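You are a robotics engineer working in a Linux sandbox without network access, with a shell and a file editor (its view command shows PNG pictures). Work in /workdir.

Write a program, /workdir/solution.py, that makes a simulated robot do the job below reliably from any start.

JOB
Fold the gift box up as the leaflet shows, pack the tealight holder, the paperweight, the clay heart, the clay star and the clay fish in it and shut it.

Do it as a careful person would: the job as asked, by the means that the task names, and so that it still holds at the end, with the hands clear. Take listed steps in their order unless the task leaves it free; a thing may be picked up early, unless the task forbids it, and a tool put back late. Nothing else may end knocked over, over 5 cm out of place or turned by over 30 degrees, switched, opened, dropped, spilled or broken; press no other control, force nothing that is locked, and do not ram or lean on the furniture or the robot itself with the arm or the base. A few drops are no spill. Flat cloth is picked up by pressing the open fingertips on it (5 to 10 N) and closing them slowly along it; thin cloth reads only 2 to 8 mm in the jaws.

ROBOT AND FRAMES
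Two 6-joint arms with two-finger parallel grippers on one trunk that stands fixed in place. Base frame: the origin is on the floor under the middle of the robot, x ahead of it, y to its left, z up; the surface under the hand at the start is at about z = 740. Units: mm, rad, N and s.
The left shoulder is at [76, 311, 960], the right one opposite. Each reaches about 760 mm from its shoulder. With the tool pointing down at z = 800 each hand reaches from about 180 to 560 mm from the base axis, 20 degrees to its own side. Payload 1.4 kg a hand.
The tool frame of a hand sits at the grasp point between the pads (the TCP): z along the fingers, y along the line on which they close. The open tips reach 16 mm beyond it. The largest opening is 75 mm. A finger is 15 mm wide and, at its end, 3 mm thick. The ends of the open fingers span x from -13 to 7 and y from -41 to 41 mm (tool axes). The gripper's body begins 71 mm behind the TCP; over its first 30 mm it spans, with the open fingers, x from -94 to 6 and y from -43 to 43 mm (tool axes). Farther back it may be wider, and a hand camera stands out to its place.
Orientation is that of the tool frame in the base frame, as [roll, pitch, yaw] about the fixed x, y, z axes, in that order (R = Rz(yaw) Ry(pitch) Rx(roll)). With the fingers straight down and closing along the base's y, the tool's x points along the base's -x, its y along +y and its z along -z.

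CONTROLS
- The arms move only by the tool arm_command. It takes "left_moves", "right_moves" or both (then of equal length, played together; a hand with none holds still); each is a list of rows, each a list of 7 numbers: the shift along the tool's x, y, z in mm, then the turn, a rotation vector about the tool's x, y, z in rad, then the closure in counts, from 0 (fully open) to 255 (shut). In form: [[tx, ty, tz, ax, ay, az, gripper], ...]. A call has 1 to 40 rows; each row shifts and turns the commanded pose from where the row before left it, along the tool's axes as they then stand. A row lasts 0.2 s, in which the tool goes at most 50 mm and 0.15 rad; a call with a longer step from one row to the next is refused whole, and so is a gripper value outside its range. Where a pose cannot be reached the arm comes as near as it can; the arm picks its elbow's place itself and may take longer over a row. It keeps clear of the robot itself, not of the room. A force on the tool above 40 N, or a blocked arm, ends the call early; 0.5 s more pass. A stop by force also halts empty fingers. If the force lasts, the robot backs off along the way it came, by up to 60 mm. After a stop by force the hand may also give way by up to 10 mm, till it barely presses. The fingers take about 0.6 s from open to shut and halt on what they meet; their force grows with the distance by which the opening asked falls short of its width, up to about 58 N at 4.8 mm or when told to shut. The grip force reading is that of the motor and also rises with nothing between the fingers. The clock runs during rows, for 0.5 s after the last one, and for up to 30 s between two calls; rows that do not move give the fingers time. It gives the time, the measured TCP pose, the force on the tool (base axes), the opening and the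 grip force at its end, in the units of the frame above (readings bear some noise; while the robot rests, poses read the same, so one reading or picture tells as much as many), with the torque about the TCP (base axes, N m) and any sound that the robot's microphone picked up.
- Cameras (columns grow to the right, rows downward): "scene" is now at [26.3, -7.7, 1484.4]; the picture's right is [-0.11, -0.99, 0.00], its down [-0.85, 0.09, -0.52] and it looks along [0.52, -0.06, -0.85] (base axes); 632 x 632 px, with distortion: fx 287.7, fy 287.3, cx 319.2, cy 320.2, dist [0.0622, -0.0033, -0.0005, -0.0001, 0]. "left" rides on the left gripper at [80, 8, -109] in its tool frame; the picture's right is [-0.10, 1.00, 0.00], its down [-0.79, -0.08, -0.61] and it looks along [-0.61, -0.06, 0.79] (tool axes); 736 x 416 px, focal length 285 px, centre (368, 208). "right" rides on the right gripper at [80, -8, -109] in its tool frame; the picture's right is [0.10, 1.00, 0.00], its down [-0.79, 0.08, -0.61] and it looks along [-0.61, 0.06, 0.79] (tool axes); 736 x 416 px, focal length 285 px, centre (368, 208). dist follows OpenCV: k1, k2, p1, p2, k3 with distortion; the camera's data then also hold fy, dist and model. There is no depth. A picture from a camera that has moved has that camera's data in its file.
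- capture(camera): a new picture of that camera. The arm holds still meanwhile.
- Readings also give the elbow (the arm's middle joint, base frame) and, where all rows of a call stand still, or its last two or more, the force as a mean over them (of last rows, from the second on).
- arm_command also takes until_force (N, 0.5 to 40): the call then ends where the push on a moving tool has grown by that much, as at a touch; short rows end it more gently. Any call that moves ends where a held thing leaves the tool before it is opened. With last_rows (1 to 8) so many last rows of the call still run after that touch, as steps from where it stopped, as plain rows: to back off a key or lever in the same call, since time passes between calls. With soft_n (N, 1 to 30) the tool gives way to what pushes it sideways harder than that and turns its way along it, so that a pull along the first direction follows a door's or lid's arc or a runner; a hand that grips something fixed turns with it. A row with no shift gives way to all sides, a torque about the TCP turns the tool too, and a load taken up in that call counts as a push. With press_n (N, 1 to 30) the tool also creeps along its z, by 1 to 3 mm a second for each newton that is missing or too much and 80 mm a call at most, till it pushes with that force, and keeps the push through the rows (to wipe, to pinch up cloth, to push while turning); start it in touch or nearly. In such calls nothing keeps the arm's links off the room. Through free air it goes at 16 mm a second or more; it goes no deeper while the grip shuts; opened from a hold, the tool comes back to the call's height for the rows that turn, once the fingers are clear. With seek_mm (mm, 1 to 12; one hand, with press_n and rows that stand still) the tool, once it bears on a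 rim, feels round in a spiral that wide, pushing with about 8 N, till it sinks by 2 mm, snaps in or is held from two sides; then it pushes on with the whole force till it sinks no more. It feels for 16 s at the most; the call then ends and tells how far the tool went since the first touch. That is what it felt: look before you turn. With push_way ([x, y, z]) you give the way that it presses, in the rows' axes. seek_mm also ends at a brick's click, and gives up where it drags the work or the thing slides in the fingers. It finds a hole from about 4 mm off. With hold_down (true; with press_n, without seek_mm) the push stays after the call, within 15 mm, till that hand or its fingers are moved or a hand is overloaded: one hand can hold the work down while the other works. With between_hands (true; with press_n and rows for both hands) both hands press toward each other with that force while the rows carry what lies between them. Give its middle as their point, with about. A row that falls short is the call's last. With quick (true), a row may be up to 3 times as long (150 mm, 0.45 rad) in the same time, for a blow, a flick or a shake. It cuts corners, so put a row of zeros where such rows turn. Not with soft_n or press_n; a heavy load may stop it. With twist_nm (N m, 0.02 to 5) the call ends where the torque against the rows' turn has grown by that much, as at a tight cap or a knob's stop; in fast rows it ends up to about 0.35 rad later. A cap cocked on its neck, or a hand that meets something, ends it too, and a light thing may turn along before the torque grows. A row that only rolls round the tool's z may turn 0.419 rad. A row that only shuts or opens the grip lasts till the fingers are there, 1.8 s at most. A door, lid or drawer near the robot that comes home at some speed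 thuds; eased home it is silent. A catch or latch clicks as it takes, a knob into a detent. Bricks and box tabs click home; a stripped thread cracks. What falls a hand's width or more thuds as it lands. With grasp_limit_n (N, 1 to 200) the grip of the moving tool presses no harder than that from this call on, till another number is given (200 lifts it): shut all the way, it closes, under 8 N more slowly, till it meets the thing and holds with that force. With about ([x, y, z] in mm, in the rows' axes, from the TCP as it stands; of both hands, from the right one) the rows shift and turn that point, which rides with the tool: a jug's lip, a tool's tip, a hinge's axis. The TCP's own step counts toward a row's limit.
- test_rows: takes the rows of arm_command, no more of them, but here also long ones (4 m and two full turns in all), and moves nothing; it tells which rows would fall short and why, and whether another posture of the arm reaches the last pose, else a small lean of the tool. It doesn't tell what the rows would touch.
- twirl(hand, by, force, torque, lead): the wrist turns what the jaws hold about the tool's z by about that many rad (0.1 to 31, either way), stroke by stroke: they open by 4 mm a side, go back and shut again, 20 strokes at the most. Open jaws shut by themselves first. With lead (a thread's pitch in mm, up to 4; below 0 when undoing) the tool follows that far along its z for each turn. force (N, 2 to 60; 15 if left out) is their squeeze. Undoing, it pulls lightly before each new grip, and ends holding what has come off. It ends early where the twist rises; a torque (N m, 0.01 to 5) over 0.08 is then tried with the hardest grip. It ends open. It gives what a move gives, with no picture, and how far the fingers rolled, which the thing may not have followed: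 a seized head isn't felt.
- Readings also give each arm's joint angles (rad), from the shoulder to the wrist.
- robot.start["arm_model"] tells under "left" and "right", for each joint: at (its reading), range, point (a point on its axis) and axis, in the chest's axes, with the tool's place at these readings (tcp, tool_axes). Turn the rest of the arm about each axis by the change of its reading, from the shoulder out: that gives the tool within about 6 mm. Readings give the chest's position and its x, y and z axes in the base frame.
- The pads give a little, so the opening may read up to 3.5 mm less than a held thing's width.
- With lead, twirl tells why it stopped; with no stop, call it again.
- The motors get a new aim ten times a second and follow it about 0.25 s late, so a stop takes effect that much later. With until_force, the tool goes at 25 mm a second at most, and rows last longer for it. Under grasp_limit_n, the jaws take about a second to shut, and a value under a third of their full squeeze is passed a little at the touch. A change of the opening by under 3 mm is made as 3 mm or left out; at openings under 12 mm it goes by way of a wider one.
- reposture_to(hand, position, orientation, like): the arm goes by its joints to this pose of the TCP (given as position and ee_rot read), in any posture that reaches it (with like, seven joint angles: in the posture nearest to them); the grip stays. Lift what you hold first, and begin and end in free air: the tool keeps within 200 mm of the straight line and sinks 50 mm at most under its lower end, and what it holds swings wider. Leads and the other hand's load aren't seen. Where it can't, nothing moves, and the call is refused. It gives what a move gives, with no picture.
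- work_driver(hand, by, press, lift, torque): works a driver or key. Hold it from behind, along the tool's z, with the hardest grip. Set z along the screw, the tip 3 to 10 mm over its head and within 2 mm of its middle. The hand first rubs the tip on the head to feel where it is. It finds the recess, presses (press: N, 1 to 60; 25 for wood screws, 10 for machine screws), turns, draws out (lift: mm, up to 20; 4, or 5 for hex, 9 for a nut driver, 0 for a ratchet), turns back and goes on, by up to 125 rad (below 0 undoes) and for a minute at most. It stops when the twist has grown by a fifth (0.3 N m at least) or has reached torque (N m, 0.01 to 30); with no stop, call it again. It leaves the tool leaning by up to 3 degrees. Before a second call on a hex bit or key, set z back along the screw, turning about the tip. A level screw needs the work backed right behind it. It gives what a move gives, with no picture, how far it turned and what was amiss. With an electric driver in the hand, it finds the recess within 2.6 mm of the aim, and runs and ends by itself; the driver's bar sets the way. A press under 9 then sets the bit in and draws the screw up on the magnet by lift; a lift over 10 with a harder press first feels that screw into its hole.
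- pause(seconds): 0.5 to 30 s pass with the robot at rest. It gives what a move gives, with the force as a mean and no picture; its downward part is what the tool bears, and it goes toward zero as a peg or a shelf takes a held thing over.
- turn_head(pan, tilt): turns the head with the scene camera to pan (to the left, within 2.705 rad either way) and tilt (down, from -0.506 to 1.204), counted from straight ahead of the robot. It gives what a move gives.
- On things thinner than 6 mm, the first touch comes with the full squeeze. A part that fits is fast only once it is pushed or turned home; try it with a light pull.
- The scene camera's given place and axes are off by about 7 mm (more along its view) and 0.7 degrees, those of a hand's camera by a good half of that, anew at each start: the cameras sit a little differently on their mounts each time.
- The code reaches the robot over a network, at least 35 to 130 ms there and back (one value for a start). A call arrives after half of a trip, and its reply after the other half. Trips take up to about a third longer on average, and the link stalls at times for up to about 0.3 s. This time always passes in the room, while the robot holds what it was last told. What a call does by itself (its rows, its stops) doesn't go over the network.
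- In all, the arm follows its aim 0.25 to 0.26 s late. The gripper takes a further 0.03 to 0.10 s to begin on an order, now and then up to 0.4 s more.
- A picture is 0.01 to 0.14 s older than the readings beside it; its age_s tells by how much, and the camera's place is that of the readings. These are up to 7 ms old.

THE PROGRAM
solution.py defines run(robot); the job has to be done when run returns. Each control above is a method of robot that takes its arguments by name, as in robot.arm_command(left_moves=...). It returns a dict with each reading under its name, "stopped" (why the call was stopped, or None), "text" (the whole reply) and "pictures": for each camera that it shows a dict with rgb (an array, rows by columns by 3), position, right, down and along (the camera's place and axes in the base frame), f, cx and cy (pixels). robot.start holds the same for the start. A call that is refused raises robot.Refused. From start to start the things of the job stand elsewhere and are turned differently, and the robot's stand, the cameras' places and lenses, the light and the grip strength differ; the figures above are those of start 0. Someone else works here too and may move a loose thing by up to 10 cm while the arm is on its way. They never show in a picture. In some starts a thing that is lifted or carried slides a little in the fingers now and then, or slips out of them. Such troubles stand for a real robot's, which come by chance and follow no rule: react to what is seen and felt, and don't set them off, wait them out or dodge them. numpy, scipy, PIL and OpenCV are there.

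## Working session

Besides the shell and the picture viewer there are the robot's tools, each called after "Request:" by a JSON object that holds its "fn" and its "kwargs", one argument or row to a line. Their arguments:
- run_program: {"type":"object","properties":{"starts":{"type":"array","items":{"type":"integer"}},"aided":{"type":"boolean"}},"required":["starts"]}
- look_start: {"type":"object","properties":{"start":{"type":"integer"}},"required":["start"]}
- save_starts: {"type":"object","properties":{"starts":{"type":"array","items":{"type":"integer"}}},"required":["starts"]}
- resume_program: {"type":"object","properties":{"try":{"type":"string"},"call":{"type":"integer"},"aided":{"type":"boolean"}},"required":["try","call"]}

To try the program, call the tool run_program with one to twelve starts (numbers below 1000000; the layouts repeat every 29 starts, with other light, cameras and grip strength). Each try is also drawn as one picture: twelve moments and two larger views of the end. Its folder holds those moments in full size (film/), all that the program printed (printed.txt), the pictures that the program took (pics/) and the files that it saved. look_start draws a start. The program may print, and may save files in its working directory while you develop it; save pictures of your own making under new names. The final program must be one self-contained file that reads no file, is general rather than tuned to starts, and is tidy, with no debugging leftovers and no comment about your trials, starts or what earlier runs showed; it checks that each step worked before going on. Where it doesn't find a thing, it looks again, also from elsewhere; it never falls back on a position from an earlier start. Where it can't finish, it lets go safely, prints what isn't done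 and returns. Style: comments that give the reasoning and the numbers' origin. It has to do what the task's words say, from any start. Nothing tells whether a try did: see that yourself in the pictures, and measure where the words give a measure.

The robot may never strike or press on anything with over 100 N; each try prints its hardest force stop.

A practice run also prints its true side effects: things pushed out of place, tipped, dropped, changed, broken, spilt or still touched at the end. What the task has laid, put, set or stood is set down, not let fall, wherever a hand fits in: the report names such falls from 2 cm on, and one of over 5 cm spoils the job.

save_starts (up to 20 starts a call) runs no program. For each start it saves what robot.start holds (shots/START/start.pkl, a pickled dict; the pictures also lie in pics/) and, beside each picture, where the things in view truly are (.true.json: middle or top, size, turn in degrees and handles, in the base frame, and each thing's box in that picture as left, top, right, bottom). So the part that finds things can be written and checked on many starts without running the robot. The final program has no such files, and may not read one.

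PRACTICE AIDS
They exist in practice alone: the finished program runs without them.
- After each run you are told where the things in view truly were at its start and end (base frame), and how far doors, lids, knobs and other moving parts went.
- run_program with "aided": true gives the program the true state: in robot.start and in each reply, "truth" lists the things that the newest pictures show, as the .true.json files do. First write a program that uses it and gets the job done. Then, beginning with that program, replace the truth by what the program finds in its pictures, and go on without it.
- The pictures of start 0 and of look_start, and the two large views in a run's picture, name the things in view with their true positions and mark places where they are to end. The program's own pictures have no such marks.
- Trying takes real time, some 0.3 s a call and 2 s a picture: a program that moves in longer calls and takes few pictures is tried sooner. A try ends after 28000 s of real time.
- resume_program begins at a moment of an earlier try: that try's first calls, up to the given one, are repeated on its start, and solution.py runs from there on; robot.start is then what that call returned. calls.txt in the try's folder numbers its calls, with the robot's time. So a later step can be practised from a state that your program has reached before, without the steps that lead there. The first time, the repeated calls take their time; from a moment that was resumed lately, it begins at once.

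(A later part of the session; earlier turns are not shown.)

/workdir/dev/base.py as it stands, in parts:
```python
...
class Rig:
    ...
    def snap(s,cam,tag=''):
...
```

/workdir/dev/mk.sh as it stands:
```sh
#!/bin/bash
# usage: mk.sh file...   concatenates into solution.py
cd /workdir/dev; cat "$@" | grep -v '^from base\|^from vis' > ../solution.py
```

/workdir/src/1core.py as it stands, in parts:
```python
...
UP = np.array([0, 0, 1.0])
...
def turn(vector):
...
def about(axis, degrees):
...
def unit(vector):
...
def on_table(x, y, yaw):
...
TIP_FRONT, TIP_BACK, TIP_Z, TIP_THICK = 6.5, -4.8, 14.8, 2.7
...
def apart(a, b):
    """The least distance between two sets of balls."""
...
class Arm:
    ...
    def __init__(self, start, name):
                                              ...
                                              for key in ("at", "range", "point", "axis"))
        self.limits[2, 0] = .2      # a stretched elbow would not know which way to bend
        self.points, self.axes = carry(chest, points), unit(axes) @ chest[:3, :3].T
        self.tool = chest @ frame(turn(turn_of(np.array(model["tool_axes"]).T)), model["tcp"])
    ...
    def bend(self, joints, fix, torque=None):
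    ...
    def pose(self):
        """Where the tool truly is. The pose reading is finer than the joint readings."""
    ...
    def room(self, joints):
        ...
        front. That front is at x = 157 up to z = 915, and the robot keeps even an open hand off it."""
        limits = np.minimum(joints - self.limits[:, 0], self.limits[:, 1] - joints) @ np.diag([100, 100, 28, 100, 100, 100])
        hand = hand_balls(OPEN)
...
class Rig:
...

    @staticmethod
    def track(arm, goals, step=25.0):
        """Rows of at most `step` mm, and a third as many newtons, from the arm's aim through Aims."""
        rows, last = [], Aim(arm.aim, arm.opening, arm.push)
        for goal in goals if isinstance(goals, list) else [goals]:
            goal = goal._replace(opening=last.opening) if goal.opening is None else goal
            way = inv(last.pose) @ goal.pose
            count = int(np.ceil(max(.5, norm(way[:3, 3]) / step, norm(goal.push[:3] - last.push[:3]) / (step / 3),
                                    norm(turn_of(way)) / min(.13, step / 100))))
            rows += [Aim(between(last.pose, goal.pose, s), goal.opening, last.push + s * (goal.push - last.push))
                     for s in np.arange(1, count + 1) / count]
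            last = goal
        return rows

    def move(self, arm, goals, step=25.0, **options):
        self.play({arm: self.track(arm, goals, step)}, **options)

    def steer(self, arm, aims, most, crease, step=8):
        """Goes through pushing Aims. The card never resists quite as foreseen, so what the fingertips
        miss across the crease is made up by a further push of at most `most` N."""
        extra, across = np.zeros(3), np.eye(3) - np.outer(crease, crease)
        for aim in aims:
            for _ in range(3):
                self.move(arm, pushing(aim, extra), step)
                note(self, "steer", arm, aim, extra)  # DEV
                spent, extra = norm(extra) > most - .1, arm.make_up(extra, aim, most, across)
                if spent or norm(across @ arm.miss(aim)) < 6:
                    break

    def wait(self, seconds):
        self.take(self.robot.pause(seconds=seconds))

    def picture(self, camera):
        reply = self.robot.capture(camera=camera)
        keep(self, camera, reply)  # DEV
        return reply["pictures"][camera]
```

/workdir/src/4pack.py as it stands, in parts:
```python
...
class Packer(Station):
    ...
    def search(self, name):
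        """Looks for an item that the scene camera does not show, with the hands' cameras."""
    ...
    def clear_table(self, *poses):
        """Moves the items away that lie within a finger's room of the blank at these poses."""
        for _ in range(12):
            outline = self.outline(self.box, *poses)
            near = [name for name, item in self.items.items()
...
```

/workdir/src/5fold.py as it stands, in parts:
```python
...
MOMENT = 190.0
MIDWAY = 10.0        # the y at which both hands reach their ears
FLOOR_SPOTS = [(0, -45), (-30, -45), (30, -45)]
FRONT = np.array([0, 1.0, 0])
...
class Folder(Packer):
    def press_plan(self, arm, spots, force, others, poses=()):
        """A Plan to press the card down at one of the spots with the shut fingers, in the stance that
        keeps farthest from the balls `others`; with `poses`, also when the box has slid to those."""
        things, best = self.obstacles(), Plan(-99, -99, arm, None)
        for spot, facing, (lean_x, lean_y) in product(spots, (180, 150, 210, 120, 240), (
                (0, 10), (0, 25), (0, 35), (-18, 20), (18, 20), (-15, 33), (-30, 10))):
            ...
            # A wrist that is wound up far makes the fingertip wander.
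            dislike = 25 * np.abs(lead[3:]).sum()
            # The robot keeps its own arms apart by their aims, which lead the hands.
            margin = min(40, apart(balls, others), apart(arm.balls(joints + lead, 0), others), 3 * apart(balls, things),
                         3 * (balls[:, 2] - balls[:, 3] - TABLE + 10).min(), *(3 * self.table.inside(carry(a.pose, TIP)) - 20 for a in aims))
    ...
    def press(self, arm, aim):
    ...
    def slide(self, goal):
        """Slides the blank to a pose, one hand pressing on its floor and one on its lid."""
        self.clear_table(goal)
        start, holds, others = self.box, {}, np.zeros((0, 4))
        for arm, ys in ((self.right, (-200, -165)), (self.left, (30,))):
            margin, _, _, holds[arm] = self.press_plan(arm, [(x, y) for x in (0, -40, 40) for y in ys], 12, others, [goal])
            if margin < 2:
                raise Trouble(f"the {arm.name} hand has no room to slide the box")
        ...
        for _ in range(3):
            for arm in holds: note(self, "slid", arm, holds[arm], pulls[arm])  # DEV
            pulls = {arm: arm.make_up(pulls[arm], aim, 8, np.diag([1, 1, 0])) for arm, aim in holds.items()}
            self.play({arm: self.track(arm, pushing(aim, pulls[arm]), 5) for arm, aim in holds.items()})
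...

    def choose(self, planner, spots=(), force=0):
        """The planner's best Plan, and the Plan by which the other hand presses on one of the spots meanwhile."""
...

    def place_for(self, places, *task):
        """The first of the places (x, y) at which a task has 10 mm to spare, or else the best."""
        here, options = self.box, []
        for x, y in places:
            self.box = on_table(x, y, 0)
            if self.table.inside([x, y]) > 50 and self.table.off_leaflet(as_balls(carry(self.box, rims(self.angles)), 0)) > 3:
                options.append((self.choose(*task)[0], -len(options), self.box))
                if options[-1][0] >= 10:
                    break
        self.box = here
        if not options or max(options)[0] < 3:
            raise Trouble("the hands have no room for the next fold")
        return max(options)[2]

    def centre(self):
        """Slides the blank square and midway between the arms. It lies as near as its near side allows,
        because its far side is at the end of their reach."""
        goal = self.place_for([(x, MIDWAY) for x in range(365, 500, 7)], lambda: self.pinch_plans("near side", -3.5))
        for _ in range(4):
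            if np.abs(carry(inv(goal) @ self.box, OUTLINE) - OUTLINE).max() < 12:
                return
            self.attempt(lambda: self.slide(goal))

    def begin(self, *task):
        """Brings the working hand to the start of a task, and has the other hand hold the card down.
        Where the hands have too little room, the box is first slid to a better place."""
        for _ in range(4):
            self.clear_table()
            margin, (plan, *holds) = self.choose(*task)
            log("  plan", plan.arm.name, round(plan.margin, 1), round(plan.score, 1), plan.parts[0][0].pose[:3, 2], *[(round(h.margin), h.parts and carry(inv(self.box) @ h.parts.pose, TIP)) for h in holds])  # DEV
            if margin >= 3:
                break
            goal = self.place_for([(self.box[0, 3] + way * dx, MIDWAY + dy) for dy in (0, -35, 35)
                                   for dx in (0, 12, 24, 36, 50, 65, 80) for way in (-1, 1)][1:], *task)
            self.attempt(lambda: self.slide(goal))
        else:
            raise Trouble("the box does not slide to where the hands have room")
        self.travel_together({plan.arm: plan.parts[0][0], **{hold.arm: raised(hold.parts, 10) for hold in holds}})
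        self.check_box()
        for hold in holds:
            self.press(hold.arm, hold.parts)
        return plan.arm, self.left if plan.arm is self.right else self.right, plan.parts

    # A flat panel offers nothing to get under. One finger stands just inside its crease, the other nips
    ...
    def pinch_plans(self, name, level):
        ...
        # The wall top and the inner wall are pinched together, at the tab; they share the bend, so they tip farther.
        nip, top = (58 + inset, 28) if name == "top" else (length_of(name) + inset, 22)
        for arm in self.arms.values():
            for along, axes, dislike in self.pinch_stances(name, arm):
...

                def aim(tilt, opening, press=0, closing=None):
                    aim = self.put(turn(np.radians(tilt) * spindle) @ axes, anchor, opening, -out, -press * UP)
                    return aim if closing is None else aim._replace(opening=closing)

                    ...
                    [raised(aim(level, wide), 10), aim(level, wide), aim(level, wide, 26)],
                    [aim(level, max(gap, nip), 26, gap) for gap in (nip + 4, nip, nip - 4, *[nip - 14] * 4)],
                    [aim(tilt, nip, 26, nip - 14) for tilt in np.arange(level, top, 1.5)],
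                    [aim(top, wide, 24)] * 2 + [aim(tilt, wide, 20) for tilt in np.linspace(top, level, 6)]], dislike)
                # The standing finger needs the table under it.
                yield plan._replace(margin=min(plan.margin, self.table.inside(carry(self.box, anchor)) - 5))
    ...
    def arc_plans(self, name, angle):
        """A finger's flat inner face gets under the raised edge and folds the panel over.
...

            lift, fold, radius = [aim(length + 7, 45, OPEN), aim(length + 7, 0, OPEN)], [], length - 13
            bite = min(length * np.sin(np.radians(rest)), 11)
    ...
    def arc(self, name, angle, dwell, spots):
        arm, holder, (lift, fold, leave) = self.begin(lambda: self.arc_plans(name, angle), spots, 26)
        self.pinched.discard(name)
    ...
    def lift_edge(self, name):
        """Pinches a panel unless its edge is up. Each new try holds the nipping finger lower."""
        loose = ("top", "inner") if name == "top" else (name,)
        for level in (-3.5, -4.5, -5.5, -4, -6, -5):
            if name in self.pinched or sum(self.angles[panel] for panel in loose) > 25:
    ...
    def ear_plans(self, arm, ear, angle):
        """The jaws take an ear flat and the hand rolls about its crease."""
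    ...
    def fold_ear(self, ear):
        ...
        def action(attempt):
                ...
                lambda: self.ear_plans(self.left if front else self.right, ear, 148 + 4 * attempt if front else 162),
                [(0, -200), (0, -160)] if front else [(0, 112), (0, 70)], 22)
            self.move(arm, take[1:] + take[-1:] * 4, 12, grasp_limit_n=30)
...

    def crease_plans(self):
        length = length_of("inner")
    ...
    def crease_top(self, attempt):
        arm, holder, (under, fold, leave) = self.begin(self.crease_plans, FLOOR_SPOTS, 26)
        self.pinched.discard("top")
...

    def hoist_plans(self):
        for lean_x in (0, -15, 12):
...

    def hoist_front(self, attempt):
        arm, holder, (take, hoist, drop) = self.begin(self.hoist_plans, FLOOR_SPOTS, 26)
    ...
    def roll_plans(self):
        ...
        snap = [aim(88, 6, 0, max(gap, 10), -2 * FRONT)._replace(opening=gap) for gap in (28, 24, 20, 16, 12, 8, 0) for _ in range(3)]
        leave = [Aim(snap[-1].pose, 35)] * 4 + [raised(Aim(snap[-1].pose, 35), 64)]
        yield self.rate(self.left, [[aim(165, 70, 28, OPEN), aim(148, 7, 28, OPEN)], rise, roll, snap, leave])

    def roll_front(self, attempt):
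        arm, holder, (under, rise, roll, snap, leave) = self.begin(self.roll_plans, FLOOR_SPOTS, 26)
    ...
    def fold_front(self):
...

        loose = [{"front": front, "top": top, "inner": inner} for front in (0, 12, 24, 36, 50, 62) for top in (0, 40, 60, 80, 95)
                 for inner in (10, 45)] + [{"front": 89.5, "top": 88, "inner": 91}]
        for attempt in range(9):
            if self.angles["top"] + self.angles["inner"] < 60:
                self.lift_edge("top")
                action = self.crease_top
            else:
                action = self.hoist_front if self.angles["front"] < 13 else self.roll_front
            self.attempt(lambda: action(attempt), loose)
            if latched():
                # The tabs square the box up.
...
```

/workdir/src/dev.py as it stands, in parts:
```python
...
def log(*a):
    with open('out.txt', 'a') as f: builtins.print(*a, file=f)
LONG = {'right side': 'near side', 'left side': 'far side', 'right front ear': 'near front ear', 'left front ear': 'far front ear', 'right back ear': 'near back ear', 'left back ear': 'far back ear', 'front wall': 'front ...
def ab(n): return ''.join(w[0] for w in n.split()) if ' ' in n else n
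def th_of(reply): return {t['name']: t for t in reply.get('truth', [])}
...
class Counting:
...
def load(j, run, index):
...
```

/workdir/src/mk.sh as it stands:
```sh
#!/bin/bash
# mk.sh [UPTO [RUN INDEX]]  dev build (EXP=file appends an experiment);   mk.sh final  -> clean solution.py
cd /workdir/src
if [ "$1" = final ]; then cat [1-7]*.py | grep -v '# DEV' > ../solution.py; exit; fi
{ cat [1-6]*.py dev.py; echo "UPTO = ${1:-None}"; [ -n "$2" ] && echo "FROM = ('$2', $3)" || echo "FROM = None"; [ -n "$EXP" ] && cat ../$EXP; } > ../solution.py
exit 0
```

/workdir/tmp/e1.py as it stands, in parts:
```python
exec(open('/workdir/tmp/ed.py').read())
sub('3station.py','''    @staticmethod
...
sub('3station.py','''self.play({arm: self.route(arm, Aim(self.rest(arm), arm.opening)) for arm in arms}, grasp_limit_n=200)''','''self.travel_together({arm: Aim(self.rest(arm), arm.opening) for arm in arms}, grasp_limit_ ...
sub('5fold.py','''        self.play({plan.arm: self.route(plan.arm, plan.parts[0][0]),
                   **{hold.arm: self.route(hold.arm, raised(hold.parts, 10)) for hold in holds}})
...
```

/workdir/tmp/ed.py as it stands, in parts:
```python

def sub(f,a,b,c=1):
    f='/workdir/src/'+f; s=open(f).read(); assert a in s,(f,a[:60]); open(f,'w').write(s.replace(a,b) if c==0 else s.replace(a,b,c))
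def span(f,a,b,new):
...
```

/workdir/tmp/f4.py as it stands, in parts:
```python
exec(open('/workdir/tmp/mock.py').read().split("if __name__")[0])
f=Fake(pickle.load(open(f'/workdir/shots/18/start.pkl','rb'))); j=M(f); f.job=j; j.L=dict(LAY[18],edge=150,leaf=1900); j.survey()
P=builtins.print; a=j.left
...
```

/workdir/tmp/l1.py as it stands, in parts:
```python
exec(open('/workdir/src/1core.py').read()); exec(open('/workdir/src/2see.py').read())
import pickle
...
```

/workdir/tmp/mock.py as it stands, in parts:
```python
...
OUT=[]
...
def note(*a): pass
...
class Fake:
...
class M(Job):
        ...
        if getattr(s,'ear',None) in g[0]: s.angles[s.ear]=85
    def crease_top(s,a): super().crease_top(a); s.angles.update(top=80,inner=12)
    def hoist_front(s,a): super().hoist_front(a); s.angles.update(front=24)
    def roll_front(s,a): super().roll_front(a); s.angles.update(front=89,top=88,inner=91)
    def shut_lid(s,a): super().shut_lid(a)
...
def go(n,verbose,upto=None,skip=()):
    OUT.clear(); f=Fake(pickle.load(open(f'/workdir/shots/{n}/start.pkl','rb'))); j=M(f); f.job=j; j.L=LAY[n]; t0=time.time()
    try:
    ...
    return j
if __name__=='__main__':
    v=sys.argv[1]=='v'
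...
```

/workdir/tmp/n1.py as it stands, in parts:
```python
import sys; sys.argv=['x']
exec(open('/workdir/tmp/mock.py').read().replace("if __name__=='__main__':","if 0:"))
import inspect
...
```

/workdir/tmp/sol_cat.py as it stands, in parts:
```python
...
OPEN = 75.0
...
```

```bash
cd /workdir && dev/o | cut -c1-170; python dev/mont.py 068 4 0.45 3 4 5 6 7 8 9 10
```

```text
17:39
 look 498 box [396.6   3.3] -5.5 err [-0.3 -0.6] 0.5 fit 0.000 fs=8() 
  plan left 6.1 2.1 [-0.  -0.5 -0.9] (40, array([-42.9, -35.4,   4.8]))
    lift l miss [-14.7   3.6 -38.9] x [0. 0. 0.] gap 74.4 0.0 ns=84.9 nbe=-7.7 
       [  4.4  12.6   5.9  11.2  10.7 -11.6] [ 0.1  4.4 -0.9  0.9 -0.  -0.1] [-12.3   5.7   8.3]
    lift l miss [-33.3   9.3 -62. ] x [-3.  0.  0.] gap 74.8 0.3 nfe=-7.8 
       [  4.4  11.8   6.8  10.4  10.7 -11.6] [ 0.8  5.6  2.7  6.  -1.1  1. ] [-0.1  2.9 13.1]
    lift l miss [ -2.1  -1.8 -34.9] x [-7.  0.  0.] gap 75.0 1.2 
       [  4.4  12.2   6.8  11.5  10.7 -11.5] [ 1.4  4.   3.4  5.5 -2.6  1.7] [8.9 0.3 9.1]
    lift l miss [ 18.2  -7.7 -13.9] x [-7.  0.  0.] gap 74.9 0.7 
       [  4.4  12.2   7.4  11.6  10.7 -11.5] [ 1.2  3.5  0.1  4.9 -2.5  1.6] [-7.1  5.6  5.2]
    lift l miss [38.4 -7.6 -1. ] x [-7.  0.  0.] gap 74.8 0.5 fs=5.4 
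       [  4.5  12.4   7.4  12.3  10.6 -11.4] [ 0.7  1.3  1.4  1.  -1.7  1. ] [ 6.7 -1.9  2.2]
    lift l miss [39.  -7.1  3. ] x [-7.  0.  0.] gap 74.8 0.9 
       [  4.5  12.3   7.6  12.2  10.5 -11.4] [ 0.7  0.9  1.1  1.6 -1.4  0.8] [10.1 -2.8  2.1]
    lift l miss [43.1 -6.   7. ] x [-7.  0.  0.] gap 74.8 0.1 
       [  4.5  12.2   7.8  12.2  10.5 -11.3] [ 0.6  0.5  0.9  1.4 -1.2  0.7] [ 4.3 -0.9  0.3]
    lift l miss [46.2 -5.1 10.5] x [-7.  0.  0.] gap 74.8 0.1 
       [  4.6  12.    8.1  12.2  10.4 -11.3] [ 0.5  0.2  0.5  1.5 -1.   0.4] [2.5 0.3 0.7]
    lift l miss [49.7 -3.5 13.7] x [-7.  0.  0.] gap 74.8 0.8 
       [  4.6  11.9   8.4  12.1  10.4 -11.2] [ 0.2 -0.3  0.6  1.2 -0.9  0.3] [ 4.3 -0.7 -1. ]
    lift l miss [45.3  0.1  6.6] x [-6.   0.   1.8] gap 62.8 0.1 
       [  4.6  11.6   8.6  12.   10.3 -11.2] [ 0.1 -0.2 -0.1  0.1 -0.  -0.1] [ 9.7 -4.1 -1.8]
[[-25.8 -15.4   2.  -15.4   0.3 -20.6]
 [ 30.2  20.6  30.5  15.4  31.1  20.6]]
```

```bash
cd /workdir && python dev/mont.py 068 2 0.7 2 3 4 6; ls runs/068_start15/film
```

```text
00_0s.png
01_32s.png
02_56s.png
03_90s.png
04_130s.png
05_158s.png
06_201s.png
07_238s.png
08_315s.png
09_401s.png
10_481s.png
11_520s.png
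```

View /workdir/tmp/m.png

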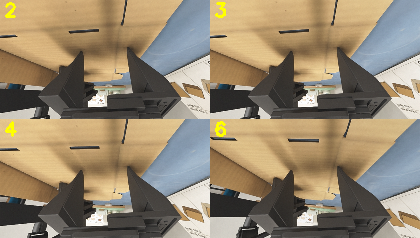

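```bash
cd /workdir && tail -24 runs/068_start15/calls.txt | tr '\n' ';'; cat dev/mont.py | head -30; python - <<'E'
import pickle,numpy as np,cv2
L=pickle.load(open('/workdir/runs/068_start15/log.pkl','rb'))
for c,d,r in L[1:5]: print(c, r['text'][:900].replace('\n',' | ') if c=='left' and r is L[2][2] else r['left_position'])
a=L[1][2]['pictures']['scene']['rgb']; b=L[2][2]['pictures']['left']['rgb']
a=cv2.resize(a[150:420,150:480],None,fx=416/270,fy=416/270)
cv2.imwrite('/workdir/tmp/m.png',np.hstack([a,b])[...,::-1])
E
```

```text
197 497.6 s capture;198 506.2 s arm_command;199 506.2 s capture;200 509.9 s arm_command;201 511.4 s arm_command;202 511.5 s capture;203 512.3 s arm_command;204 512.4 s capture;205 513.3 s arm_command;206 513.4 s capture;207 514.2 s arm_command;208 514.3 s capture;209 515.1 s arm_command;210 515.1 s capture;211 515.9 s arm_command;212 516.0 s capture;213 516.8 s arm_command;214 516.8 s capture;215 517.6 s arm_command;216 517.7 s capture;217 518.5 s arm_command;218 518.6 s capture;219 519.9 s arm_command;220 519.9 s capture;"""mont.py RUN cols scale idx.. [crop x0,y0,x1,y1]: montage of logged pictures -> tmp/m.png ; no idx lists them"""
import sys, pickle, glob, cv2, numpy as np
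L = pickle.load(open(glob.glob(f'/workdir/runs/{sys.argv[1]}*/log.pkl')[0], 'rb'))
if len(sys.argv) == 2:
    print(' '.join(f"{i}:{c[0]}{d.get('t', '')}" for i, (c, d, r) in enumerate(L))); sys.exit()
cols, sc = int(sys.argv[2]), float(sys.argv[3]); crop = [a for a in sys.argv[4:] if ',' in a]
T = []
for i in [int(a) for a in sys.argv[4:] if ',' not in a]:
    c, d, r = L[i]; im = r['pictures'][c]['rgb']
    if c == 'scene': x0, y0, x1, y1 = map(int, crop[0].split(',')) if crop else (190, 190, 490, 410); im = im[y0:y1, x0:x1]
    im = cv2.resize(im, None, fx=sc * 300 / im.shape[1], fy=sc * 300 / im.shape[1], interpolation=cv2.INTER_CUBIC).copy()
    cv2.putText(im, str(i), (4, 16), 0, .6, (255, 255, 0), 2); T.append(im)
h = max(t.shape[0] for t in T); T = [np.pad(t, ((0, h - t.shape[0]), (0, 0), (0, 0))) for t in T]
while len(T) % cols: T.append(T[0] * 0)
cv2.imwrite('/workdir/tmp/m.png', np.vstack([np.hstack(T[i:i + cols]) for i in range(0, len(T), cols)])[..., ::-1])Traceback (most recent call last):
  File "<stdin>", line 3, in <module>
KeyError: 'left_position'
```

View /workdir/tmp/m.png

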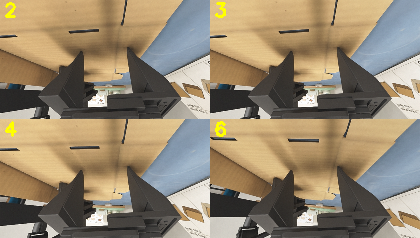

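```bash
cd /workdir && cat > dev/x2.py <<'E'
def run(robot):
    j = Job(Counting(robot)); load(j, '067_start15', 6)
    for a in j.arms.values(): a.read(robot.start); a.opening = a.gap
    for arm in (j.left, j.right):
      for x in (470, 490, 505, 515, 525, 535):
        aim = Aim(frame(stance(180 - 90 * arm.side, 0, 30 * arm.side), [x, 25 * arm.side, TABLE + 70]), OPEN)
        if j.margin(arm, [raised(aim, 45), aim]) < 0: continue
        j.travel(arm, raised(aim, 45)); out = [arm.miss(raised(aim, 45))[::2]]
        j.move(arm, aim, 10); out.append(arm.miss(aim)[::2])
        for _ in range(4): j.wait(.5); out.append(arm.miss(aim)[::2])
        log(arm.name, x, arm.aim_joints.round(2) * 10, *[o.round() for o in out])
      j.park()
E
EXP=dev/x2.py src/mk.sh
```

```text
(no output)
```

Request:
{"fn": "resume_program", "kwargs": {
  "try": "067_start15",
  "call": 196,
  "aided": true
}}

```text
start 15: the program ran to its end; ended at 598 s after 62 calls; force stops 0; side effects: none; picture: runs/069_start15/film.png
truly, at the start (base frame, mm): gift box middle [484.0, 75.0, 741.0], turned 172.0 degrees; tealight holder middle [413.0, -497.0, 749.0], turned 97.0 degrees; gift box inside top [484.0, 74.0, 743.0], turned 172.0 degrees; paperweight middle [643.0, -338.0, 749.0], turned -160.0 degrees; clay heart middle [421.0, 387.0, 748.0], turned 126.0 degrees; clay star middle [701.0, 327.0, 748.0], turned 129.0 degrees; clay fish middle [768.0, 234.0, 748.0], turned -109.0 degrees; gift box lid flap middle [438.0, -243.0, 741.0], turned to 0.0 degrees (shut 90.0, open 0.0); gift box right lid wing middle [342.0, -129.0, 741.0], turned to 0.0 degrees (shut 90.0, open 0.0); gift box right front ear middle [379.0, 204.0, 741.0], turned to -0.0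 degrees (shut 90.0, open 0.0); gift box inner wall middle [508.0, 243.0, 741.0], turned to -0.0 degrees (shut 90.0, open 0.0); gift box lid middle [453.0, -142.0, 741.0], turned to 0.0 degrees (shut 90.0, open 0.0)
truly, at the end (base frame, mm): gift box middle [400.0, 13.0, 741.0], turned 174.0 degrees; tealight holder middle [413.0, -497.0, 749.0], turned 97.0 degrees; gift box inside top [399.0, 11.0, 743.0], turned 174.0 degrees; paperweight middle [643.0, -338.0, 749.0], turned -160.0 degrees; clay heart middle [421.0, 387.0, 748.0], turned 126.0 degrees; clay star middle [701.0, 327.0, 748.0], turned 129.0 degrees; clay fish middle [768.0, 234.0, 748.0], turned -109.0 degrees; gift box lid flap middle [367.0, -307.0, 742.0], turned to 0.1 degrees (shut 90.0, open 0.0); gift box right lid wing middle [266.0, -197.0, 742.0], turned to 0.7 degrees (shut 90.0, open 0.0); gift box lid middle [378.0, -205.0, 742.0], turned to -0.1 degrees (shut 90.0, open 0.0); gift box left lid wing middle [489.0, -220.0, 742.0], turned to 0.4 degrees (shut 90.0, open 0.0); gift box inner wall middle [417.0, 182.0, 742.0], turned to -0.0 degrees (shut 90.0, open 0.0); gift box right front ear middle [309.0, 135.0, 767.0], turned to -7.8 degrees (shut 90.0, open 0.0); gift box wall top middle [414.0, 153.0, 742.0], turned to 0.0 degrees (shut 90.0, open 0.0); gift box right back ear middle [286.0, -88.0, 767.0], turned to -7.7 degrees (shut 90.0, open 0.0); gift box back wall middle [388.0, -99.0, 742.0], turned to 0.1 degrees (shut 90.0, open 0.0)
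truly, parts that move: gift box lid flap turns from 90 (shut) to 0 (open) degrees: 0 at the start, 0 to 0.1 on the way, 0.1 at the end; gift box right lid wing turns from 90 (shut) to 0 (open) degrees: 0 at the start, 0 to 0.7 on the way, 0.7 at the end; gift box right front ear turns from 90 (shut) to 0 (open) degrees: -0 at the start, -7.8 to -0 on the way, -7.8 at the end; gift box inner wall turns from 90 (shut) to 0 (open) degrees: -0 at the start, -0 to -0 on the way, -0 at the end; gift box lid turns from 90 (shut) to 0 (open) degrees: 0 at the start, -0.1 to 0 on the way, -0.1 at the end; gift box left lid wing turns from 90 (shut) to 0 (open) degrees: 0.4 at the start, 0.4 to 0.4 on the way, 0.4 at the end; gift box wall top turns from 90 (shut) to 0 (open) degrees: 0 at the start, 0 to 0 on the way, 0 at the end; gift box right back ear turns from 90 (shut) to 0 (open) degrees: -7.7 at the start, -7.7 to -7.7 on the way, -7.7 at the end
```

```bash
cd /workdir && dev/o | cut -c1-170
```

```text
17:42
left 470 [  4.6   9.3  11.6   9.   11.  -10.4] [ 1. -0.] [-0. -4.] [-0. -4.] [-0. -4.] [-0. -4.] [-0. -4.]
left 490 [  4.4  10.3   9.9   9.9  10.9 -10.6] [-1. -4.] [ 1. -4.] [ 1. -4.] [ 1. -4.] [ 1. -4.] [ 1. -4.]
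left 505 [  4.3  11.1   8.2  10.8  10.9 -10.7] [0. 3.] [-1. -2.] [-1. -2.] [-1. -2.] [-1. -2.] [-1. -2.]
    hover l miss [ 9.5 -4.2 20.8]  gap 74.7 0.2 
left 515 [  4.2  11.8   6.8  11.5  10.9 -10.8] [ 9. 21.] [-4. -7.] [-1. -6.] [-1. -6.] [-1. -6.] [-1. -6.]
right 470 [  5.4   8.5  12.9   6.8  11.5 -10.1] [-0. -3.] [-2. -3.] [-2. -3.] [-2. -3.] [-2. -3.] [-2. -3.]
right 490 [  5.2   9.3  11.5   7.6  11.4 -10.3] [-1. -3.] [-1. -4.] [-1. -4.] [-1. -4.] [-1. -4.] [-0. -4.]
right 505 [  5.1  10.   10.3   8.3  11.4 -10.5] [-0. -3.] [ 0. -6.] [ 1. -5.] [ 1. -5.] [ 1. -5.] [ 1. -5.]
right 515 [  5.   10.5   9.3   8.8  11.3 -10.6] [ 1. -4.] [ 1. -4.] [ 1. -4.] [ 1. -4.] [ 1. -4.] [ 1. -4.]
right 525 [  4.9  11.    8.2   9.3  11.3 -10.7] [ 1. -2.] [-1. -5.] [-1. -4.] [-1. -4.] [-1. -4.] [-1. -4.]
right 535 [  4.8  11.7   6.9  10.   11.3 -10.8] [ 2. -2.] [ 1. -2.] [ 1. -2.] [ 1. -2.] [ 1. -2.] [ 1. -2.]
```

```bash
cd /workdir
cat > tmp/e2.py <<'E'
exec(open('/workdir/tmp/ed.py').read())
sub('1core.py','''        self.limits[2, 0] = .2      # a stretched elbow would not know which way to bend
''','''        self.limits[2, 0] = .42      # with a straighter elbow the arm lags by centimetres and seconds
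''')
sub('1core.py','''np.diag([100, 100, 28, 100, 100, 100])''','''np.diag([100, 100, 45, 100, 100, 100])''')
sub('5fold.py','''        """Slides the blank to a pose, one hand pressing on its floor and one on its lid."""
        self.clear_table(goal)
        start, holds, others = self.box, {}, np.zeros((0, 4))
        for arm, ys in ((self.right, (-200, -165)), (self.left, (30,))):
            margin, _, _, holds[arm] = self.press_plan(arm, [(x, y) for x in (0, -40, 40) for y in ys], 12, others, [goal])
''','''        """Slides the blank to a pose. The fingertips grip the card only a little better than the table does,
        so they turn it only when they press far apart: on its very ends, as long as those lie flat."""
        self.clear_table(goal)
        start, holds, others = self.box, {}, np.zeros((0, 4))
        for arm, end, flat, folded in ((self.right, "flap", -320, -235), (self.left, "top", 168, 30)):
            y = folded if end in self.pinched or self.angles[end] + self.angles[PANELS[end].parent] > 10 else flat
            margin, _, _, holds[arm] = self.press_plan(arm, [(x, y) for x in (0, -30, 30, 60)], 12, others, [goal])
''')
sub('5fold.py','''        for spot, facing, (lean_x, lean_y) in product(spots, (180, 150, 210, 120, 240), (''','''        for (rank, spot), facing, (lean_x, lean_y) in product(enumerate(spots), (180, 150, 210, 120, 240), (''')
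sub('5fold.py','''            dislike = 25 * np.abs(lead[3:]).sum()
''','''            dislike = 25 * np.abs(lead[3:]).sum() + rank
''')
sub('5fold.py','''margin = min(40, apart(balls, others)''','''margin = min(30, apart(balls, others)''')
sub('5fold.py','''at one of the spots with the shut fingers,''','''at one of the spots (best first) with the shut fingers,''')
# pinch
sub('5fold.py','''        nip, top = (58 + inset, 28) if name == "top" else (length_of(name) + inset, 22)
''','''        # Elsewhere the arm pushes inward, too: that adds to the nip and spares the standing finger's hold on the card.
        nip, top, inward = (58 + inset, 28, 0) if name == "top" else (length_of(name) + inset, 22, 6)
''')
sub('5fold.py','''                def aim(tilt, opening, press=0, closing=None):
                    aim = self.put(turn(np.radians(tilt) * spindle) @ axes, anchor, opening, -out, -press * UP)
''','''                def aim(tilt, opening, press=0, closing=None, push=0):
                    aim = self.put(turn(np.radians(tilt) * spindle) @ axes, anchor, opening, -out, -press * UP - push * out)
''')
sub('5fold.py','''                    [aim(level, max(gap, nip), 26, gap) for gap in (nip + 4, nip, nip - 4, *[nip - 14] * 4)],
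                    [aim(tilt, nip, 26, nip - 14) for tilt in np.arange(level, top, 1.5)],
''','''                    [aim(level, max(gap, nip), 26, gap) for gap in (nip + 4, nip, nip - 4, *[nip - 14] * 4)],
                    [aim(level, nip, 26, nip - 14, push) for push in np.linspace(0, inward, 5)]
                    + [aim(tilt, nip, 26, nip - 14, inward) for tilt in np.arange(level, top, 1.5)],
''')
sub('5fold.py','''for level in (-3.5, -4.5, -5.5, -4, -6, -5):''','''for level in (-4, -5, -6, -4.5, -6.5, -5.5):''')
sub('5fold.py','''self.pinch_plans("near side", -3.5))''','''self.pinch_plans("near side", -4))''')
sub('5fold.py','''lift, fold, radius = [aim(length + 7, 45, OPEN), aim(length + 7, 0, OPEN)], [], length - 13''','''lift, fold, radius = [aim(length + 7, 25, OPEN), aim(length + 7, 0, OPEN)], [], length - 13''')
sub('5fold.py','''self.begin(lambda: self.arc_plans(name, angle), spots, 26)''','''self.begin(lambda: self.arc_plans(name, angle), spots)''')
span('5fold.py','''    def crease_plans(self):''','''    def hoist_plans(self):''','''    @staticmethod
    def inner_wall(angle, reach):
        return underside("inner", reach, -5, top=angle - min(angle / 2, 8), inner=min(angle / 2, 8))

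    def prise_plans(self):
        """Of two creases so close together, one takes all the bend. A push along the card favours the inner one,
        so a slanting finger gets under the edge and lifts it squarely."""
        length, finger = length_of("inner"), about("x", -45)[:, 2]
        for lean_x in (0, -12, 12):
            def aim(place, push=(0, 0, 0)):
                return self.put(stance(180, 0, 45) @ about("y", lean_x), place, 28, FRONT, push)

            foot, lift = np.array([-5, INNER_EDGE, 2]), []
            under = [aim(foot + 10 * FRONT + 35 * UP), aim(foot + 8 * FRONT), aim(foot + 8 * FRONT, -3 * UP),
                     aim(foot - 10 * FRONT, -2 * FRONT - 3 * UP), aim(foot - 12 * FRONT, -2 * FRONT)]
            for angle in (22, 30, 38, 46, 56, 66, 76):
                # The edge rides on the finger's face until the card is as steep as that.
                point, onward, inward = self.inner_wall(angle, length)
                lift.append(aim(point - 16 * (finger if angle < 45 else onward), MOMENT / 45 * min(1, (angle - 10) / 20) * inward))
            leave = [aim(self.inner_wall(angle, length - 16)[0]) for angle in (76, 55, 35)]
            yield self.rate(self.left, [under, lift, leave + [Aim(leave[-1].pose @ frame(origin=[0, 0, -35]), 28)]], abs(lean_x) / 3)

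    def prise_top(self):
        arm, holder, (under, lift, leave) = self.begin(self.prise_plans, [(x, 108) for x in (-15, -5, -25)])
        self.pinched.discard("top")
        self.move(arm, under[1:], 10)
        note(self, "under", arm, under[-1])  # DEV
        self.steer(arm, lift, 3, self.box[:3, 0])
        self.wait(3)
        self.move(arm, leave, 14)
        self.let_go(holder)

    def crease_plans(self):
        length, rest = length_of("inner"), self.angles["top"] + self.angles["inner"]
        for lean_x in (0, -15, 12):
            def aim(place, push=(0, 0, 0)):
                return self.put(stance(180, lean_x, 28), place + TIP_THICK * FRONT, force=push)

            fold, finger = [], about("x", -19)[:, 2]      # the finger's face is 9 degrees steeper than the hand
            for angle in np.linspace(min(rest, 50), 155, 9):
                point, onward, inward = self.inner_wall(angle, length)
                # While the card overhangs, a level push leaves the front wall lying.
                way = inward if angle > 90 else unit(inward - FRONT)
                fold.append(aim(point - 15 * (finger if angle < 71 else onward), MOMENT / (length - 15 * (angle > 71)) * np.clip((angle - rest) / 35, 0, 1) * way))
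            behind = Aim(frame(origin=12 * self.box[:3, 1]) @ fold[0].pose, 0)
            leave = [aim(self.inner_wall(a, length - 15)[0]) for a in np.linspace(155, 70, 4)] + [aim(self.inner_wall(70, length + 25)[0] + 5 * FRONT)]
            yield self.rate(self.left, [[raised(behind, 30), behind], fold, leave], abs(lean_x) / 3)

    def crease_top(self):
        arm, holder, (behind, fold, leave) = self.begin(self.crease_plans, FLOOR_SPOTS)
        self.move(arm, behind[1], 12)
        self.steer(arm, fold, 3.5, self.box[:3, 0])
        self.wait(4)
        note(self, "dwelt", arm, fold[-1])  # DEV
        self.move(arm, leave, 14)
        self.let_go(holder)

''')
sub('5fold.py','def hoist_front(self, attempt):','def hoist_front(self):')
sub('5fold.py','def roll_front(self, attempt):','def roll_front(self):')
sub('5fold.py',', FLOOR_SPOTS, 26)',', FLOOR_SPOTS)',0)
sub('5fold.py','''if front else [(0, 112), (0, 70)], 22)''','''if front else [(0, 112), (0, 70)])''')
sub('5fold.py','''def choose(self, planner, spots=(), force=0):''','''def choose(self, planner, spots=(), force=HOLD):''')
sub('5fold.py','''MIDWAY = 10.0 ''','''HOLD = 21.0          # N on the card; with the joints' friction, much more would read as an overload
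MIDWAY = 10.0 ''')
sub('5fold.py','''for top in (0, 40, 60, 80, 95)
                 for inner in (10, 45)]''','''for top in (0, 20, 35, 50, 65, 80, 95)
                 for inner in (10, 45)[:1 + (top > 60)]]''')
sub('5fold.py','''            if self.angles["top"] + self.angles["inner"] < 60:
                self.lift_edge("top")
                action = self.crease_top
            else:
                action = self.hoist_front if self.angles["front"] < 13 else self.roll_front
            self.attempt(lambda: action(attempt), loose)
''','''            bent = self.angles["top"] + self.angles["inner"]
            if bent < 28:
                self.lift_edge("top")
            self.attempt(self.prise_top if bent < 28 else self.crease_top if bent < 70
                         else self.hoist_front if self.angles["front"] < 13 else self.roll_front, loose)
''')
sub('5fold.py','''        for attempt in range(9):
            bent''','''        for _ in range(10):
            bent''')
sub('5fold.py','''            self.press(hold.arm, hold.parts)
''','''            self.press(hold.arm, hold.parts)
            note(self, "hold", hold.arm, hold.parts, hold.arm.force)  # DEV
''')
E
python tmp/e2.py; sed -i 's/def crease_top(s,a): super().crease_top(a); s.angles.update(top=80,inner=12)/def prise_top(s): super().prise_top(); s.angles.update(top=32,inner=8)\n    def crease_top(s): super().crease_top(); s.angles.update(top=80,inner=12)/; s/def hoist_front(s,a): super().hoist_front(a)/def hoist_front(s): super().hoist_front()/; s/def roll_front(s,a): super().roll_front(a)/def roll_front(s): super().roll_front()/' tmp/mock.py
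cat > tmp/n2.py <<'E'
import sys; Y=float(sys.argv[1]); sys.argv=['x']
exec(open('/workdir/tmp/mock.py').read().replace("if __name__=='__main__':","if 0:"))
f=Fake(pickle.load(open(f'/workdir/shots/18/start.pkl','rb'))); j=M(f); f.job=j; j.L=dict(LAY[18],edge=150,leaf=800); j.survey(); j.items={}
xs=range(340,431,10); builtins.print(' '*12,*[f'{x:>11}' for x in xs])
def row(name,pl,spots=()):
    o=[]
    for x in xs:
        j.box=on_table(x,Y,0); m,P=j.choose(pl,spots); o.append(f"{P[0].arm.name[0]}{P[0].margin:.0f}/{P[0].score:.0f}"+(f"h{P[1].margin:.0f}" if len(P)>1 else ''))
    builtins.print(f'{name:12}',*[f'{v:>11}' for v in o],flush=True)
for n,sx in(('near side',1),('far side',-1)):
    row('p '+n,lambda:j.pinch_plans(n,-4)); row('a '+n,lambda:j.arc_plans(n,150),[(sx*x, y) for x in (25, 40, 60) for y in (-20, -40)]); j.angles[n]=84
for e in('front','back'):
  for n in('near','far'):
    k=f'{n} {e} ear'; row(k[:12],lambda:j.ear_plans(j.left if e=='front' else j.right,k,148 if e=='front' else 162),[(0, -200), (0, -160)] if e=='front' else [(0, 112), (0, 70)]); j.angles[k]=86
row('p top',lambda:j.pinch_plans('top',-4)); row('prise',j.prise_plans,[(x, 108) for x in (-15, -5, -25)]); j.angles.update(top=32,inner=8)
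row('crease',j.crease_plans,FLOOR_SPOTS); j.angles.update(top=80); row('hoist',j.hoist_plans,FLOOR_SPOTS); j.angles.update(front=24); row('roll',j.roll_plans,FLOOR_SPOTS); j.angles.update(front=89,top=88,inner=91)
for n,sx in(('far wing',-1),('near wing',1)):
    row('p '+n,lambda:j.pinch_plans(n,-4)); row('a '+n,lambda:j.arc_plans(n,158),[(sx * x, -210) for x in (20, 35, 50)]); j.angles[n]=94
row('p flap',lambda:j.pinch_plans('flap',-4)); row('a flap',lambda:j.arc_plans('flap',95),[(0,-160)])
E
python tmp/n2.py 10
```

```text
                     340         350         360         370         380         390         400         410         420         430
p near side     l-26/-35    l-17/-26     l-7/-16       l2/-7       l11/2       l13/7      l22/13      l18/18      l27/20      l33/20
a near side       l-5/-6     l5/4h30   l15/14h30   l25/19h30   l28/20h30   l37/20h30   l39/20h30   l40/20h30   l42/20h30   l43/20h30
p far side        l29/15      l26/15      l21/15      l27/12      l22/12       l17/9       l11/3       l0/-8    l-47/-54    l-58/-66
a far side     l36/20h30   l33/20h30   l30/20h30   l26/20h30   l21/20h30   l25/19h30   l20/19h30   l24/16h30   l19/15h30    l13/9h30
near front e       l2/-0    l12/9h30   l18/16h30   l21/18h30   l23/18h30   l25/18h30   l27/18h30   l28/18h30   l30/18h30   l31/18h30
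far front ea   l42/20h30   l39/20h30   l37/20h30   l34/20h30   l30/20h30   l27/20h30   l23/20h30   l18/18h30   l13/13h30     l5/5h30
near back ea       r2/-0    r12/7h30   r22/16h30   r32/16h30   r35/16h30   r18/16h30   r20/18h30   r22/18h30   r24/18h30   r25/18h30
far back ear   r23/20h30   r24/20h30   r25/20h30   r26/20h30   r21/20h30   r16/16h30   r10/10h30        r0/0    r-25/-28    r-24/-26
p top             l45/17      l26/20      l35/20      l41/20      l43/20      l45/20      l47/20      l49/20      l49/20      l46/20
prise          l40/20h28   l43/20h30   l45/20h30   l47/20h30   l49/20h30   l52/20h30   l54/20h30   l57/20h30   l57/20h30   l54/20h30
crease         l41/20h30   l43/20h30   l45/20h30   l48/20h30   l50/20h30   l52/20h30   l55/20h30   l57/20h30   l57/20h30   l54/20h30
hoist          l31/20h20   l30/20h25   l28/20h26   l26/20h27   l24/20h28   l21/20h28   l18/18h29   l45/15h23   l42/15h24   l40/15h25
roll           l42/20h30   l44/20h30   l46/20h30   l48/20h30   l51/20h30   l49/20h30   l46/20h30   l44/20h30   l41/20h30   l38/20h30
p far wing        r38/19      r40/19      r42/19      r41/19      r38/19      r34/19      r30/19      r26/19      r21/19      r19/16
a far wing     r46/20h12   r48/20h19   r50/20h21   r49/20h30   r46/20h26   r43/20h21   r39/20h16   r36/20h20   r32/20h23   r28/20h26
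p near wing     r-24/-29    r-15/-20     r-7/-12       r1/-4        r9/5      r18/13      r26/15      r32/15      r25/19      r28/19
a near wing      r6/5h14   r15/14h14   r17/16h14   r19/17h14   r21/18h14   r20/20h15   r22/20h14   r24/20h14   r26/20h14    r28/20h8
p flap            r41/20      r43/20      r45/20      r47/20      r49/20      r52/20      r54/20      r57/20      r55/20      r52/20
a flap         r43/20h30   r45/20h30   r47/20h30   r49/20h30   r52/20h30   r54/20h30   r57/20h30   r56/20h30   r53/20h30   r51/20h30
```

```bash
cd /workdir && cat > tmp/e3.py <<'E'
exec(open('/workdir/tmp/ed.py').read())
span('5fold.py','''    def place_for(self''','''        self.travel_together({plan.arm''','''    def place_for(self, places, *task):
        """The first of the places (x, y) at which a task has 11 mm to spare, or else the best; and its margin."""
        here, options = self.box, [(-99, 0, self.box)]
        for x, y in places:
            self.box = on_table(x, y, 0)
            if self.table.inside([x, y]) > 45 and self.table.off_leaflet(as_balls(carry(self.box, rims(self.angles)), 0)) > 3:
                options.append((self.choose(*task)[0], -len(options), self.box))
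                if options[-1][0] >= 11:
                    break
        self.box = here
        return max(options)[::-2]

    def centre(self):
        """Slides the blank square and midway between the arms. It lies as near as its near side allows,
        because its far side is at the end of their reach."""
        goal = self.place_for([(x, MIDWAY) for x in range(367, 500, 5)], lambda: self.pinch_plans("near side", -4))[0]
        for _ in range(3):
            if np.abs(carry(inv(goal) @ self.box, OUTLINE) - OUTLINE).max() < 10:
                return
            self.attempt(lambda: self.slide(goal))

    def begin(self, *task):
        """Brings the working hand to the start of a task, and has the other hand hold the card down.
        Where the hands have little room, the box is first slid to a better place."""
        for slides in range(4):
            self.clear_table()
            margin, (plan, *holds) = self.choose(*task)
            log("  plan", plan.arm.name, round(plan.margin, 1), round(plan.score, 1), plan.parts[0][0].pose[:3, 2], *[(round(h.margin), h.parts and carry(inv(self.box) @ h.parts.pose, TIP)) for h in holds])  # DEV
            if margin >= (7 if slides < 2 else 3) or slides == 3:
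                break
            goal, better = self.place_for([(self.box[0, 3] + way * dx, MIDWAY + dy) for dy in (0, -35, 35)
                                           for dx in (0, 12, 24, 36, 50, 65, 80) for way in (-1, 1)][1:], *task)
            if better < max(3, margin + 3):
                break
            self.attempt(lambda: self.slide(goal))
        if margin < 3:
            raise Trouble("the hands have no room for the next fold")
''')
sub('5fold.py','''leave = [Aim(snap[-1].pose, 35)] * 4 + [raised(Aim(snap[-1].pose, 35), 64)]''','''leave = [Aim(snap[-1].pose, 35)] * 4 + [raised(Aim(snap[-1].pose, opening), height) for opening, height in ((35, 30), (60, 80))]''')
sub('4pack.py','''        for _ in range(12):
            outline = self.outline(self.box, *poses)''','''        for _ in range(9):
            outline = self.outline(self.box, *poses)''')
sub('dev.py','''def ab(n)''','''def print(*a): pass
def ab(n)''')
sub('5fold.py','''            for arm in holds: note(self, "slid", arm, holds[arm], pulls[arm])  # DEV
''','''            for arm in holds if _ == 2 else (): note(self, "slid", arm, holds[arm], pulls[arm])  # DEV
''')
E
python tmp/e3.py; cat > dev/s <<'E'
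#!/usr/bin/env python
"""s RUN: one summary per start"""
import sys, glob, re
for d in sorted(glob.glob(f'/workdir/runs/{sys.argv[1]}*'), key=lambda d: int(d.split('start')[1])):
    try: L = open(d + '/out.txt').read().split('\n')
    except OSError: print(d, 'no log'); continue
    out, step, looks, times = [], None, {}, ''
    for l in L:
        m = re.match(r'== (\d+) .*call (\d+), (\d+) s, real (\d+), near (-?\d+)', l)
        if m:
            if int(m[5]) < 0: out.append(f'{step}:near{m[5]}')
            step = int(m[1]); looks[step] = 0; times = f'{m[3]}s/{m[4]}r'
        elif l.startswith(' look'):
            looks[step] += 1
            e = re.search(r'err \[ *(-?[\d.]+) +(-?[\d.]+) *\] (-?[\d.]+)', l)
            if e and (max(abs(float(e[1])), abs(float(e[2]))) > 3 or abs(float(e[3])) > 2.5): out.append(f'{step}:err{e[1]},{e[2]},{e[3]}')
        elif l.startswith('TROUBLE'): out.append(f'{step}:T[{l[8:48]}]')
        elif '!! miss' in l: out.append(f'{step}:miss')
        elif 'thud' in l: out.append(f'{step}:thud')
        elif 'left the tool' in l: out.append(f'{step}:left')
        elif l.startswith('== '): out.append(l[3:130])
    o = []
    for x in out:
        if o and o[-1][0] == x: o[-1][1] += 1
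        else: o.append([x, 1])
    usual = {3: 1, 4: 1, 5: 2, 6: 2, 11: 5, 12: 2, 13: 2, 14: 2, 20: 2}
    print(d.split('_')[-1], times, 'looks', ' '.join(f'{k}:{v}' for k, v in looks.items() if k > 2 and v != usual.get(k, 1)), '|', ' '.join(x + (f'x{n}' if n > 1 else '') for x, n in o[:14] + o[14:][-1:]))
E
chmod +x dev/s; dev/s 067; (python tmp/mock.py q 22 > tmp/mock1.txt 2>&1 &) ; python tmp/mock.py q 4 2>&1 | cut -c1-200; sleep 5; cut -c1-200 tmp/mock1.txt; src/mk.sh
```

```text
start14 681s/796r looks 4:4 6:4 10:2 11:10 | 6:T[the edge of the far side slipped out of ] 11:leftx25 FAILED Trouble("the front wall's tabs do not click home")
start15 307s/353r looks 4:4 6:26 | 6:T[the edge of the far side slipped out of ]x3 6:T[the box does not slide to where the hand]x3 FAILED Trouble('could not fold the far side up')
start22 1217s/1406r looks 4:4 5:4 11:10 12:78 | 5:T[stopped in row 1 (right hand): the force] 11:T[stopped in row 10 (right hand): the forc] 11:leftx7 11:T[stopped in row 10 (right hand): the forc] 11:leftx6 11:T[stopped in row 10 (right hand): the forc] 11:leftx6 11:err40.7,-48.4,39.2 12:thud 12:T[there is no way to move the clay fish]x11 12:T[the items could not be got out of the wa] 12:T[there is no way to move the clay fish]x12 12:T[the items could not be got out of the wa] 12:T[there is no way to move the clay fish]x12 FAILED Trouble('the edge of the far wing does not come up')
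4 (480.0, 117.0, 23.0) 322.0 707.0 FAIL at pack the paperweight: the paperweight is not in the box t 925 cpu 74
      SLIDE [432.  10.]
      SLIDE [396.  10.]
      SLIDE [432.  10.]
    TROUBLE the paperweight is out of reach
    TROUBLE the paperweight is out of reach
    TROUBLE the paperweight is out of reach
    TROUBLE the paperweight is out of reach
    TROUBLE the paperweight is out of reach
    TROUBLE the paperweight is out of reach
22 (349.0, 9.0, 6.0) 173.0 529 OK t 1082 cpu 60
      SLIDE [377.  10.]
      SLIDE [341.  10.]
      SLIDE [353.  10.]
      SLIDE [389.  10.]
      SHIFT clay fish [635. 208.] -> [389. -23.] tilt 48
      SHIFT clay heart [223. 355.] -> [339.  40.] tilt 15
```

```bash
cd /workdir && cat > tmp/n3.py <<'E'
import sys; sys.argv=['x']
exec(open('/workdir/tmp/mock.py').read().replace("if __name__=='__main__':","if 0:"))
for n in range(29):
  f=Fake(pickle.load(open(f'/workdir/shots/{n}/start.pkl','rb'))); j=M(f); f.job=j; j.L=LAY[n]
  if max(min(norm(np.array(p[:2])-a.points[0][:2]) for a in j.arms.values()) for p in j.L['items'].values())<625: continue
  j.survey(); j.box=on_table(385,10,0)
  for k,i in j.items.items():
    r=min(norm((i.middle-a.points[0])[:2]) for a in j.arms.values())
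    if r>625:
        P=j.grasps(k,j.arms.values()); OUT.clear()
        try: Packer.rake(j,k)
        except Trouble: pass
        builtins.print(n,k,i.middle[:2],round(r),'leaf',j.L['leaf'],j.L['leafy'],'grasp',P and (round(P[0].margin),round(np.degrees(np.arccos(-P[0].parts[0].pose[2,2])))),[o[o.index(']')+1:][:5]+o[o.rindex('['):] for o in OUT if 'rake' in o])
E
python tmp/n3.py
```

```text
0 clay star [642.  40.] 637 leaf 700 (np.float64(-219.0), np.float64(181.0)) grasp (31, 48) [' 36.7[ 0.6 -0.3 -0.8]']
0 clay fish [680. 167.] 634 leaf 700 (np.float64(-219.0), np.float64(181.0)) grasp (18, 48) [' 26.5[ 0.6 -0.1 -0.8]']
4 paperweight [ 730. -304.] 670 leaf 707.0 (np.float64(-394.0), np.float64(6.0)) grasp [] [' -10.[ 0.6 -0.  -0.8]']
9 clay star [693. 218.] 638 leaf 682 (np.float64(-330.0), np.float64(70.0)) grasp (30, 48) [' 36.5[ 0.6 -0.1 -0.8]']
10 tealight holder [ 750. -305.] 690 leaf 691.0 (np.float64(-375.0), np.float64(25.0)) grasp [] [' -42.[ 0.6 -0.  -0.8]']
10 clay star [695. 285.] 635 leaf 691.0 (np.float64(-375.0), np.float64(25.0)) grasp (33, 48) [' 37.5[ 0.6 -0.  -0.8]']
14 paperweight [ 696. -373.] 640 leaf 745 (np.float64(-271.0), np.float64(129.0)) grasp (32, 48) [' 35.5[ 0.6 -0.1 -0.8]']
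15 clay star [701. 327.] 641 leaf 667 (np.float64(-267.0), np.float64(133.0)) grasp (31, 48) [' 35.2[ 0.6  0.  -0.8]']
15 clay fish [768. 234.] 711 leaf 667 (np.float64(-267.0), np.float64(133.0)) grasp [] [' 28.0[ 0.9 -0.1 -0.5]']
16 clay heart [710. 403.] 658 leaf 643 (np.float64(-133.0), np.float64(267.0)) grasp (22, 48) [' 28.5[ 0.6  0.1 -0.8]']
19 clay star [740. 274.] 680 leaf 671.0 (np.float64(-214.0), np.float64(186.0)) grasp (8, 48) [' 32.0[ 0.8 -0.  -0.6]']
20 clay fish [749. 169.] 701 leaf 654 (np.float64(-280.0), np.float64(120.0)) grasp [] [' 22.6[ 0.8 -0.1 -0.6]']
27 paperweight [ 690. -273.] 631 leaf 713.5 (np.float64(-362.0), np.float64(38.0)) grasp (21, 48) [' 30.6[ 0.6  0.  -0.8]']
```

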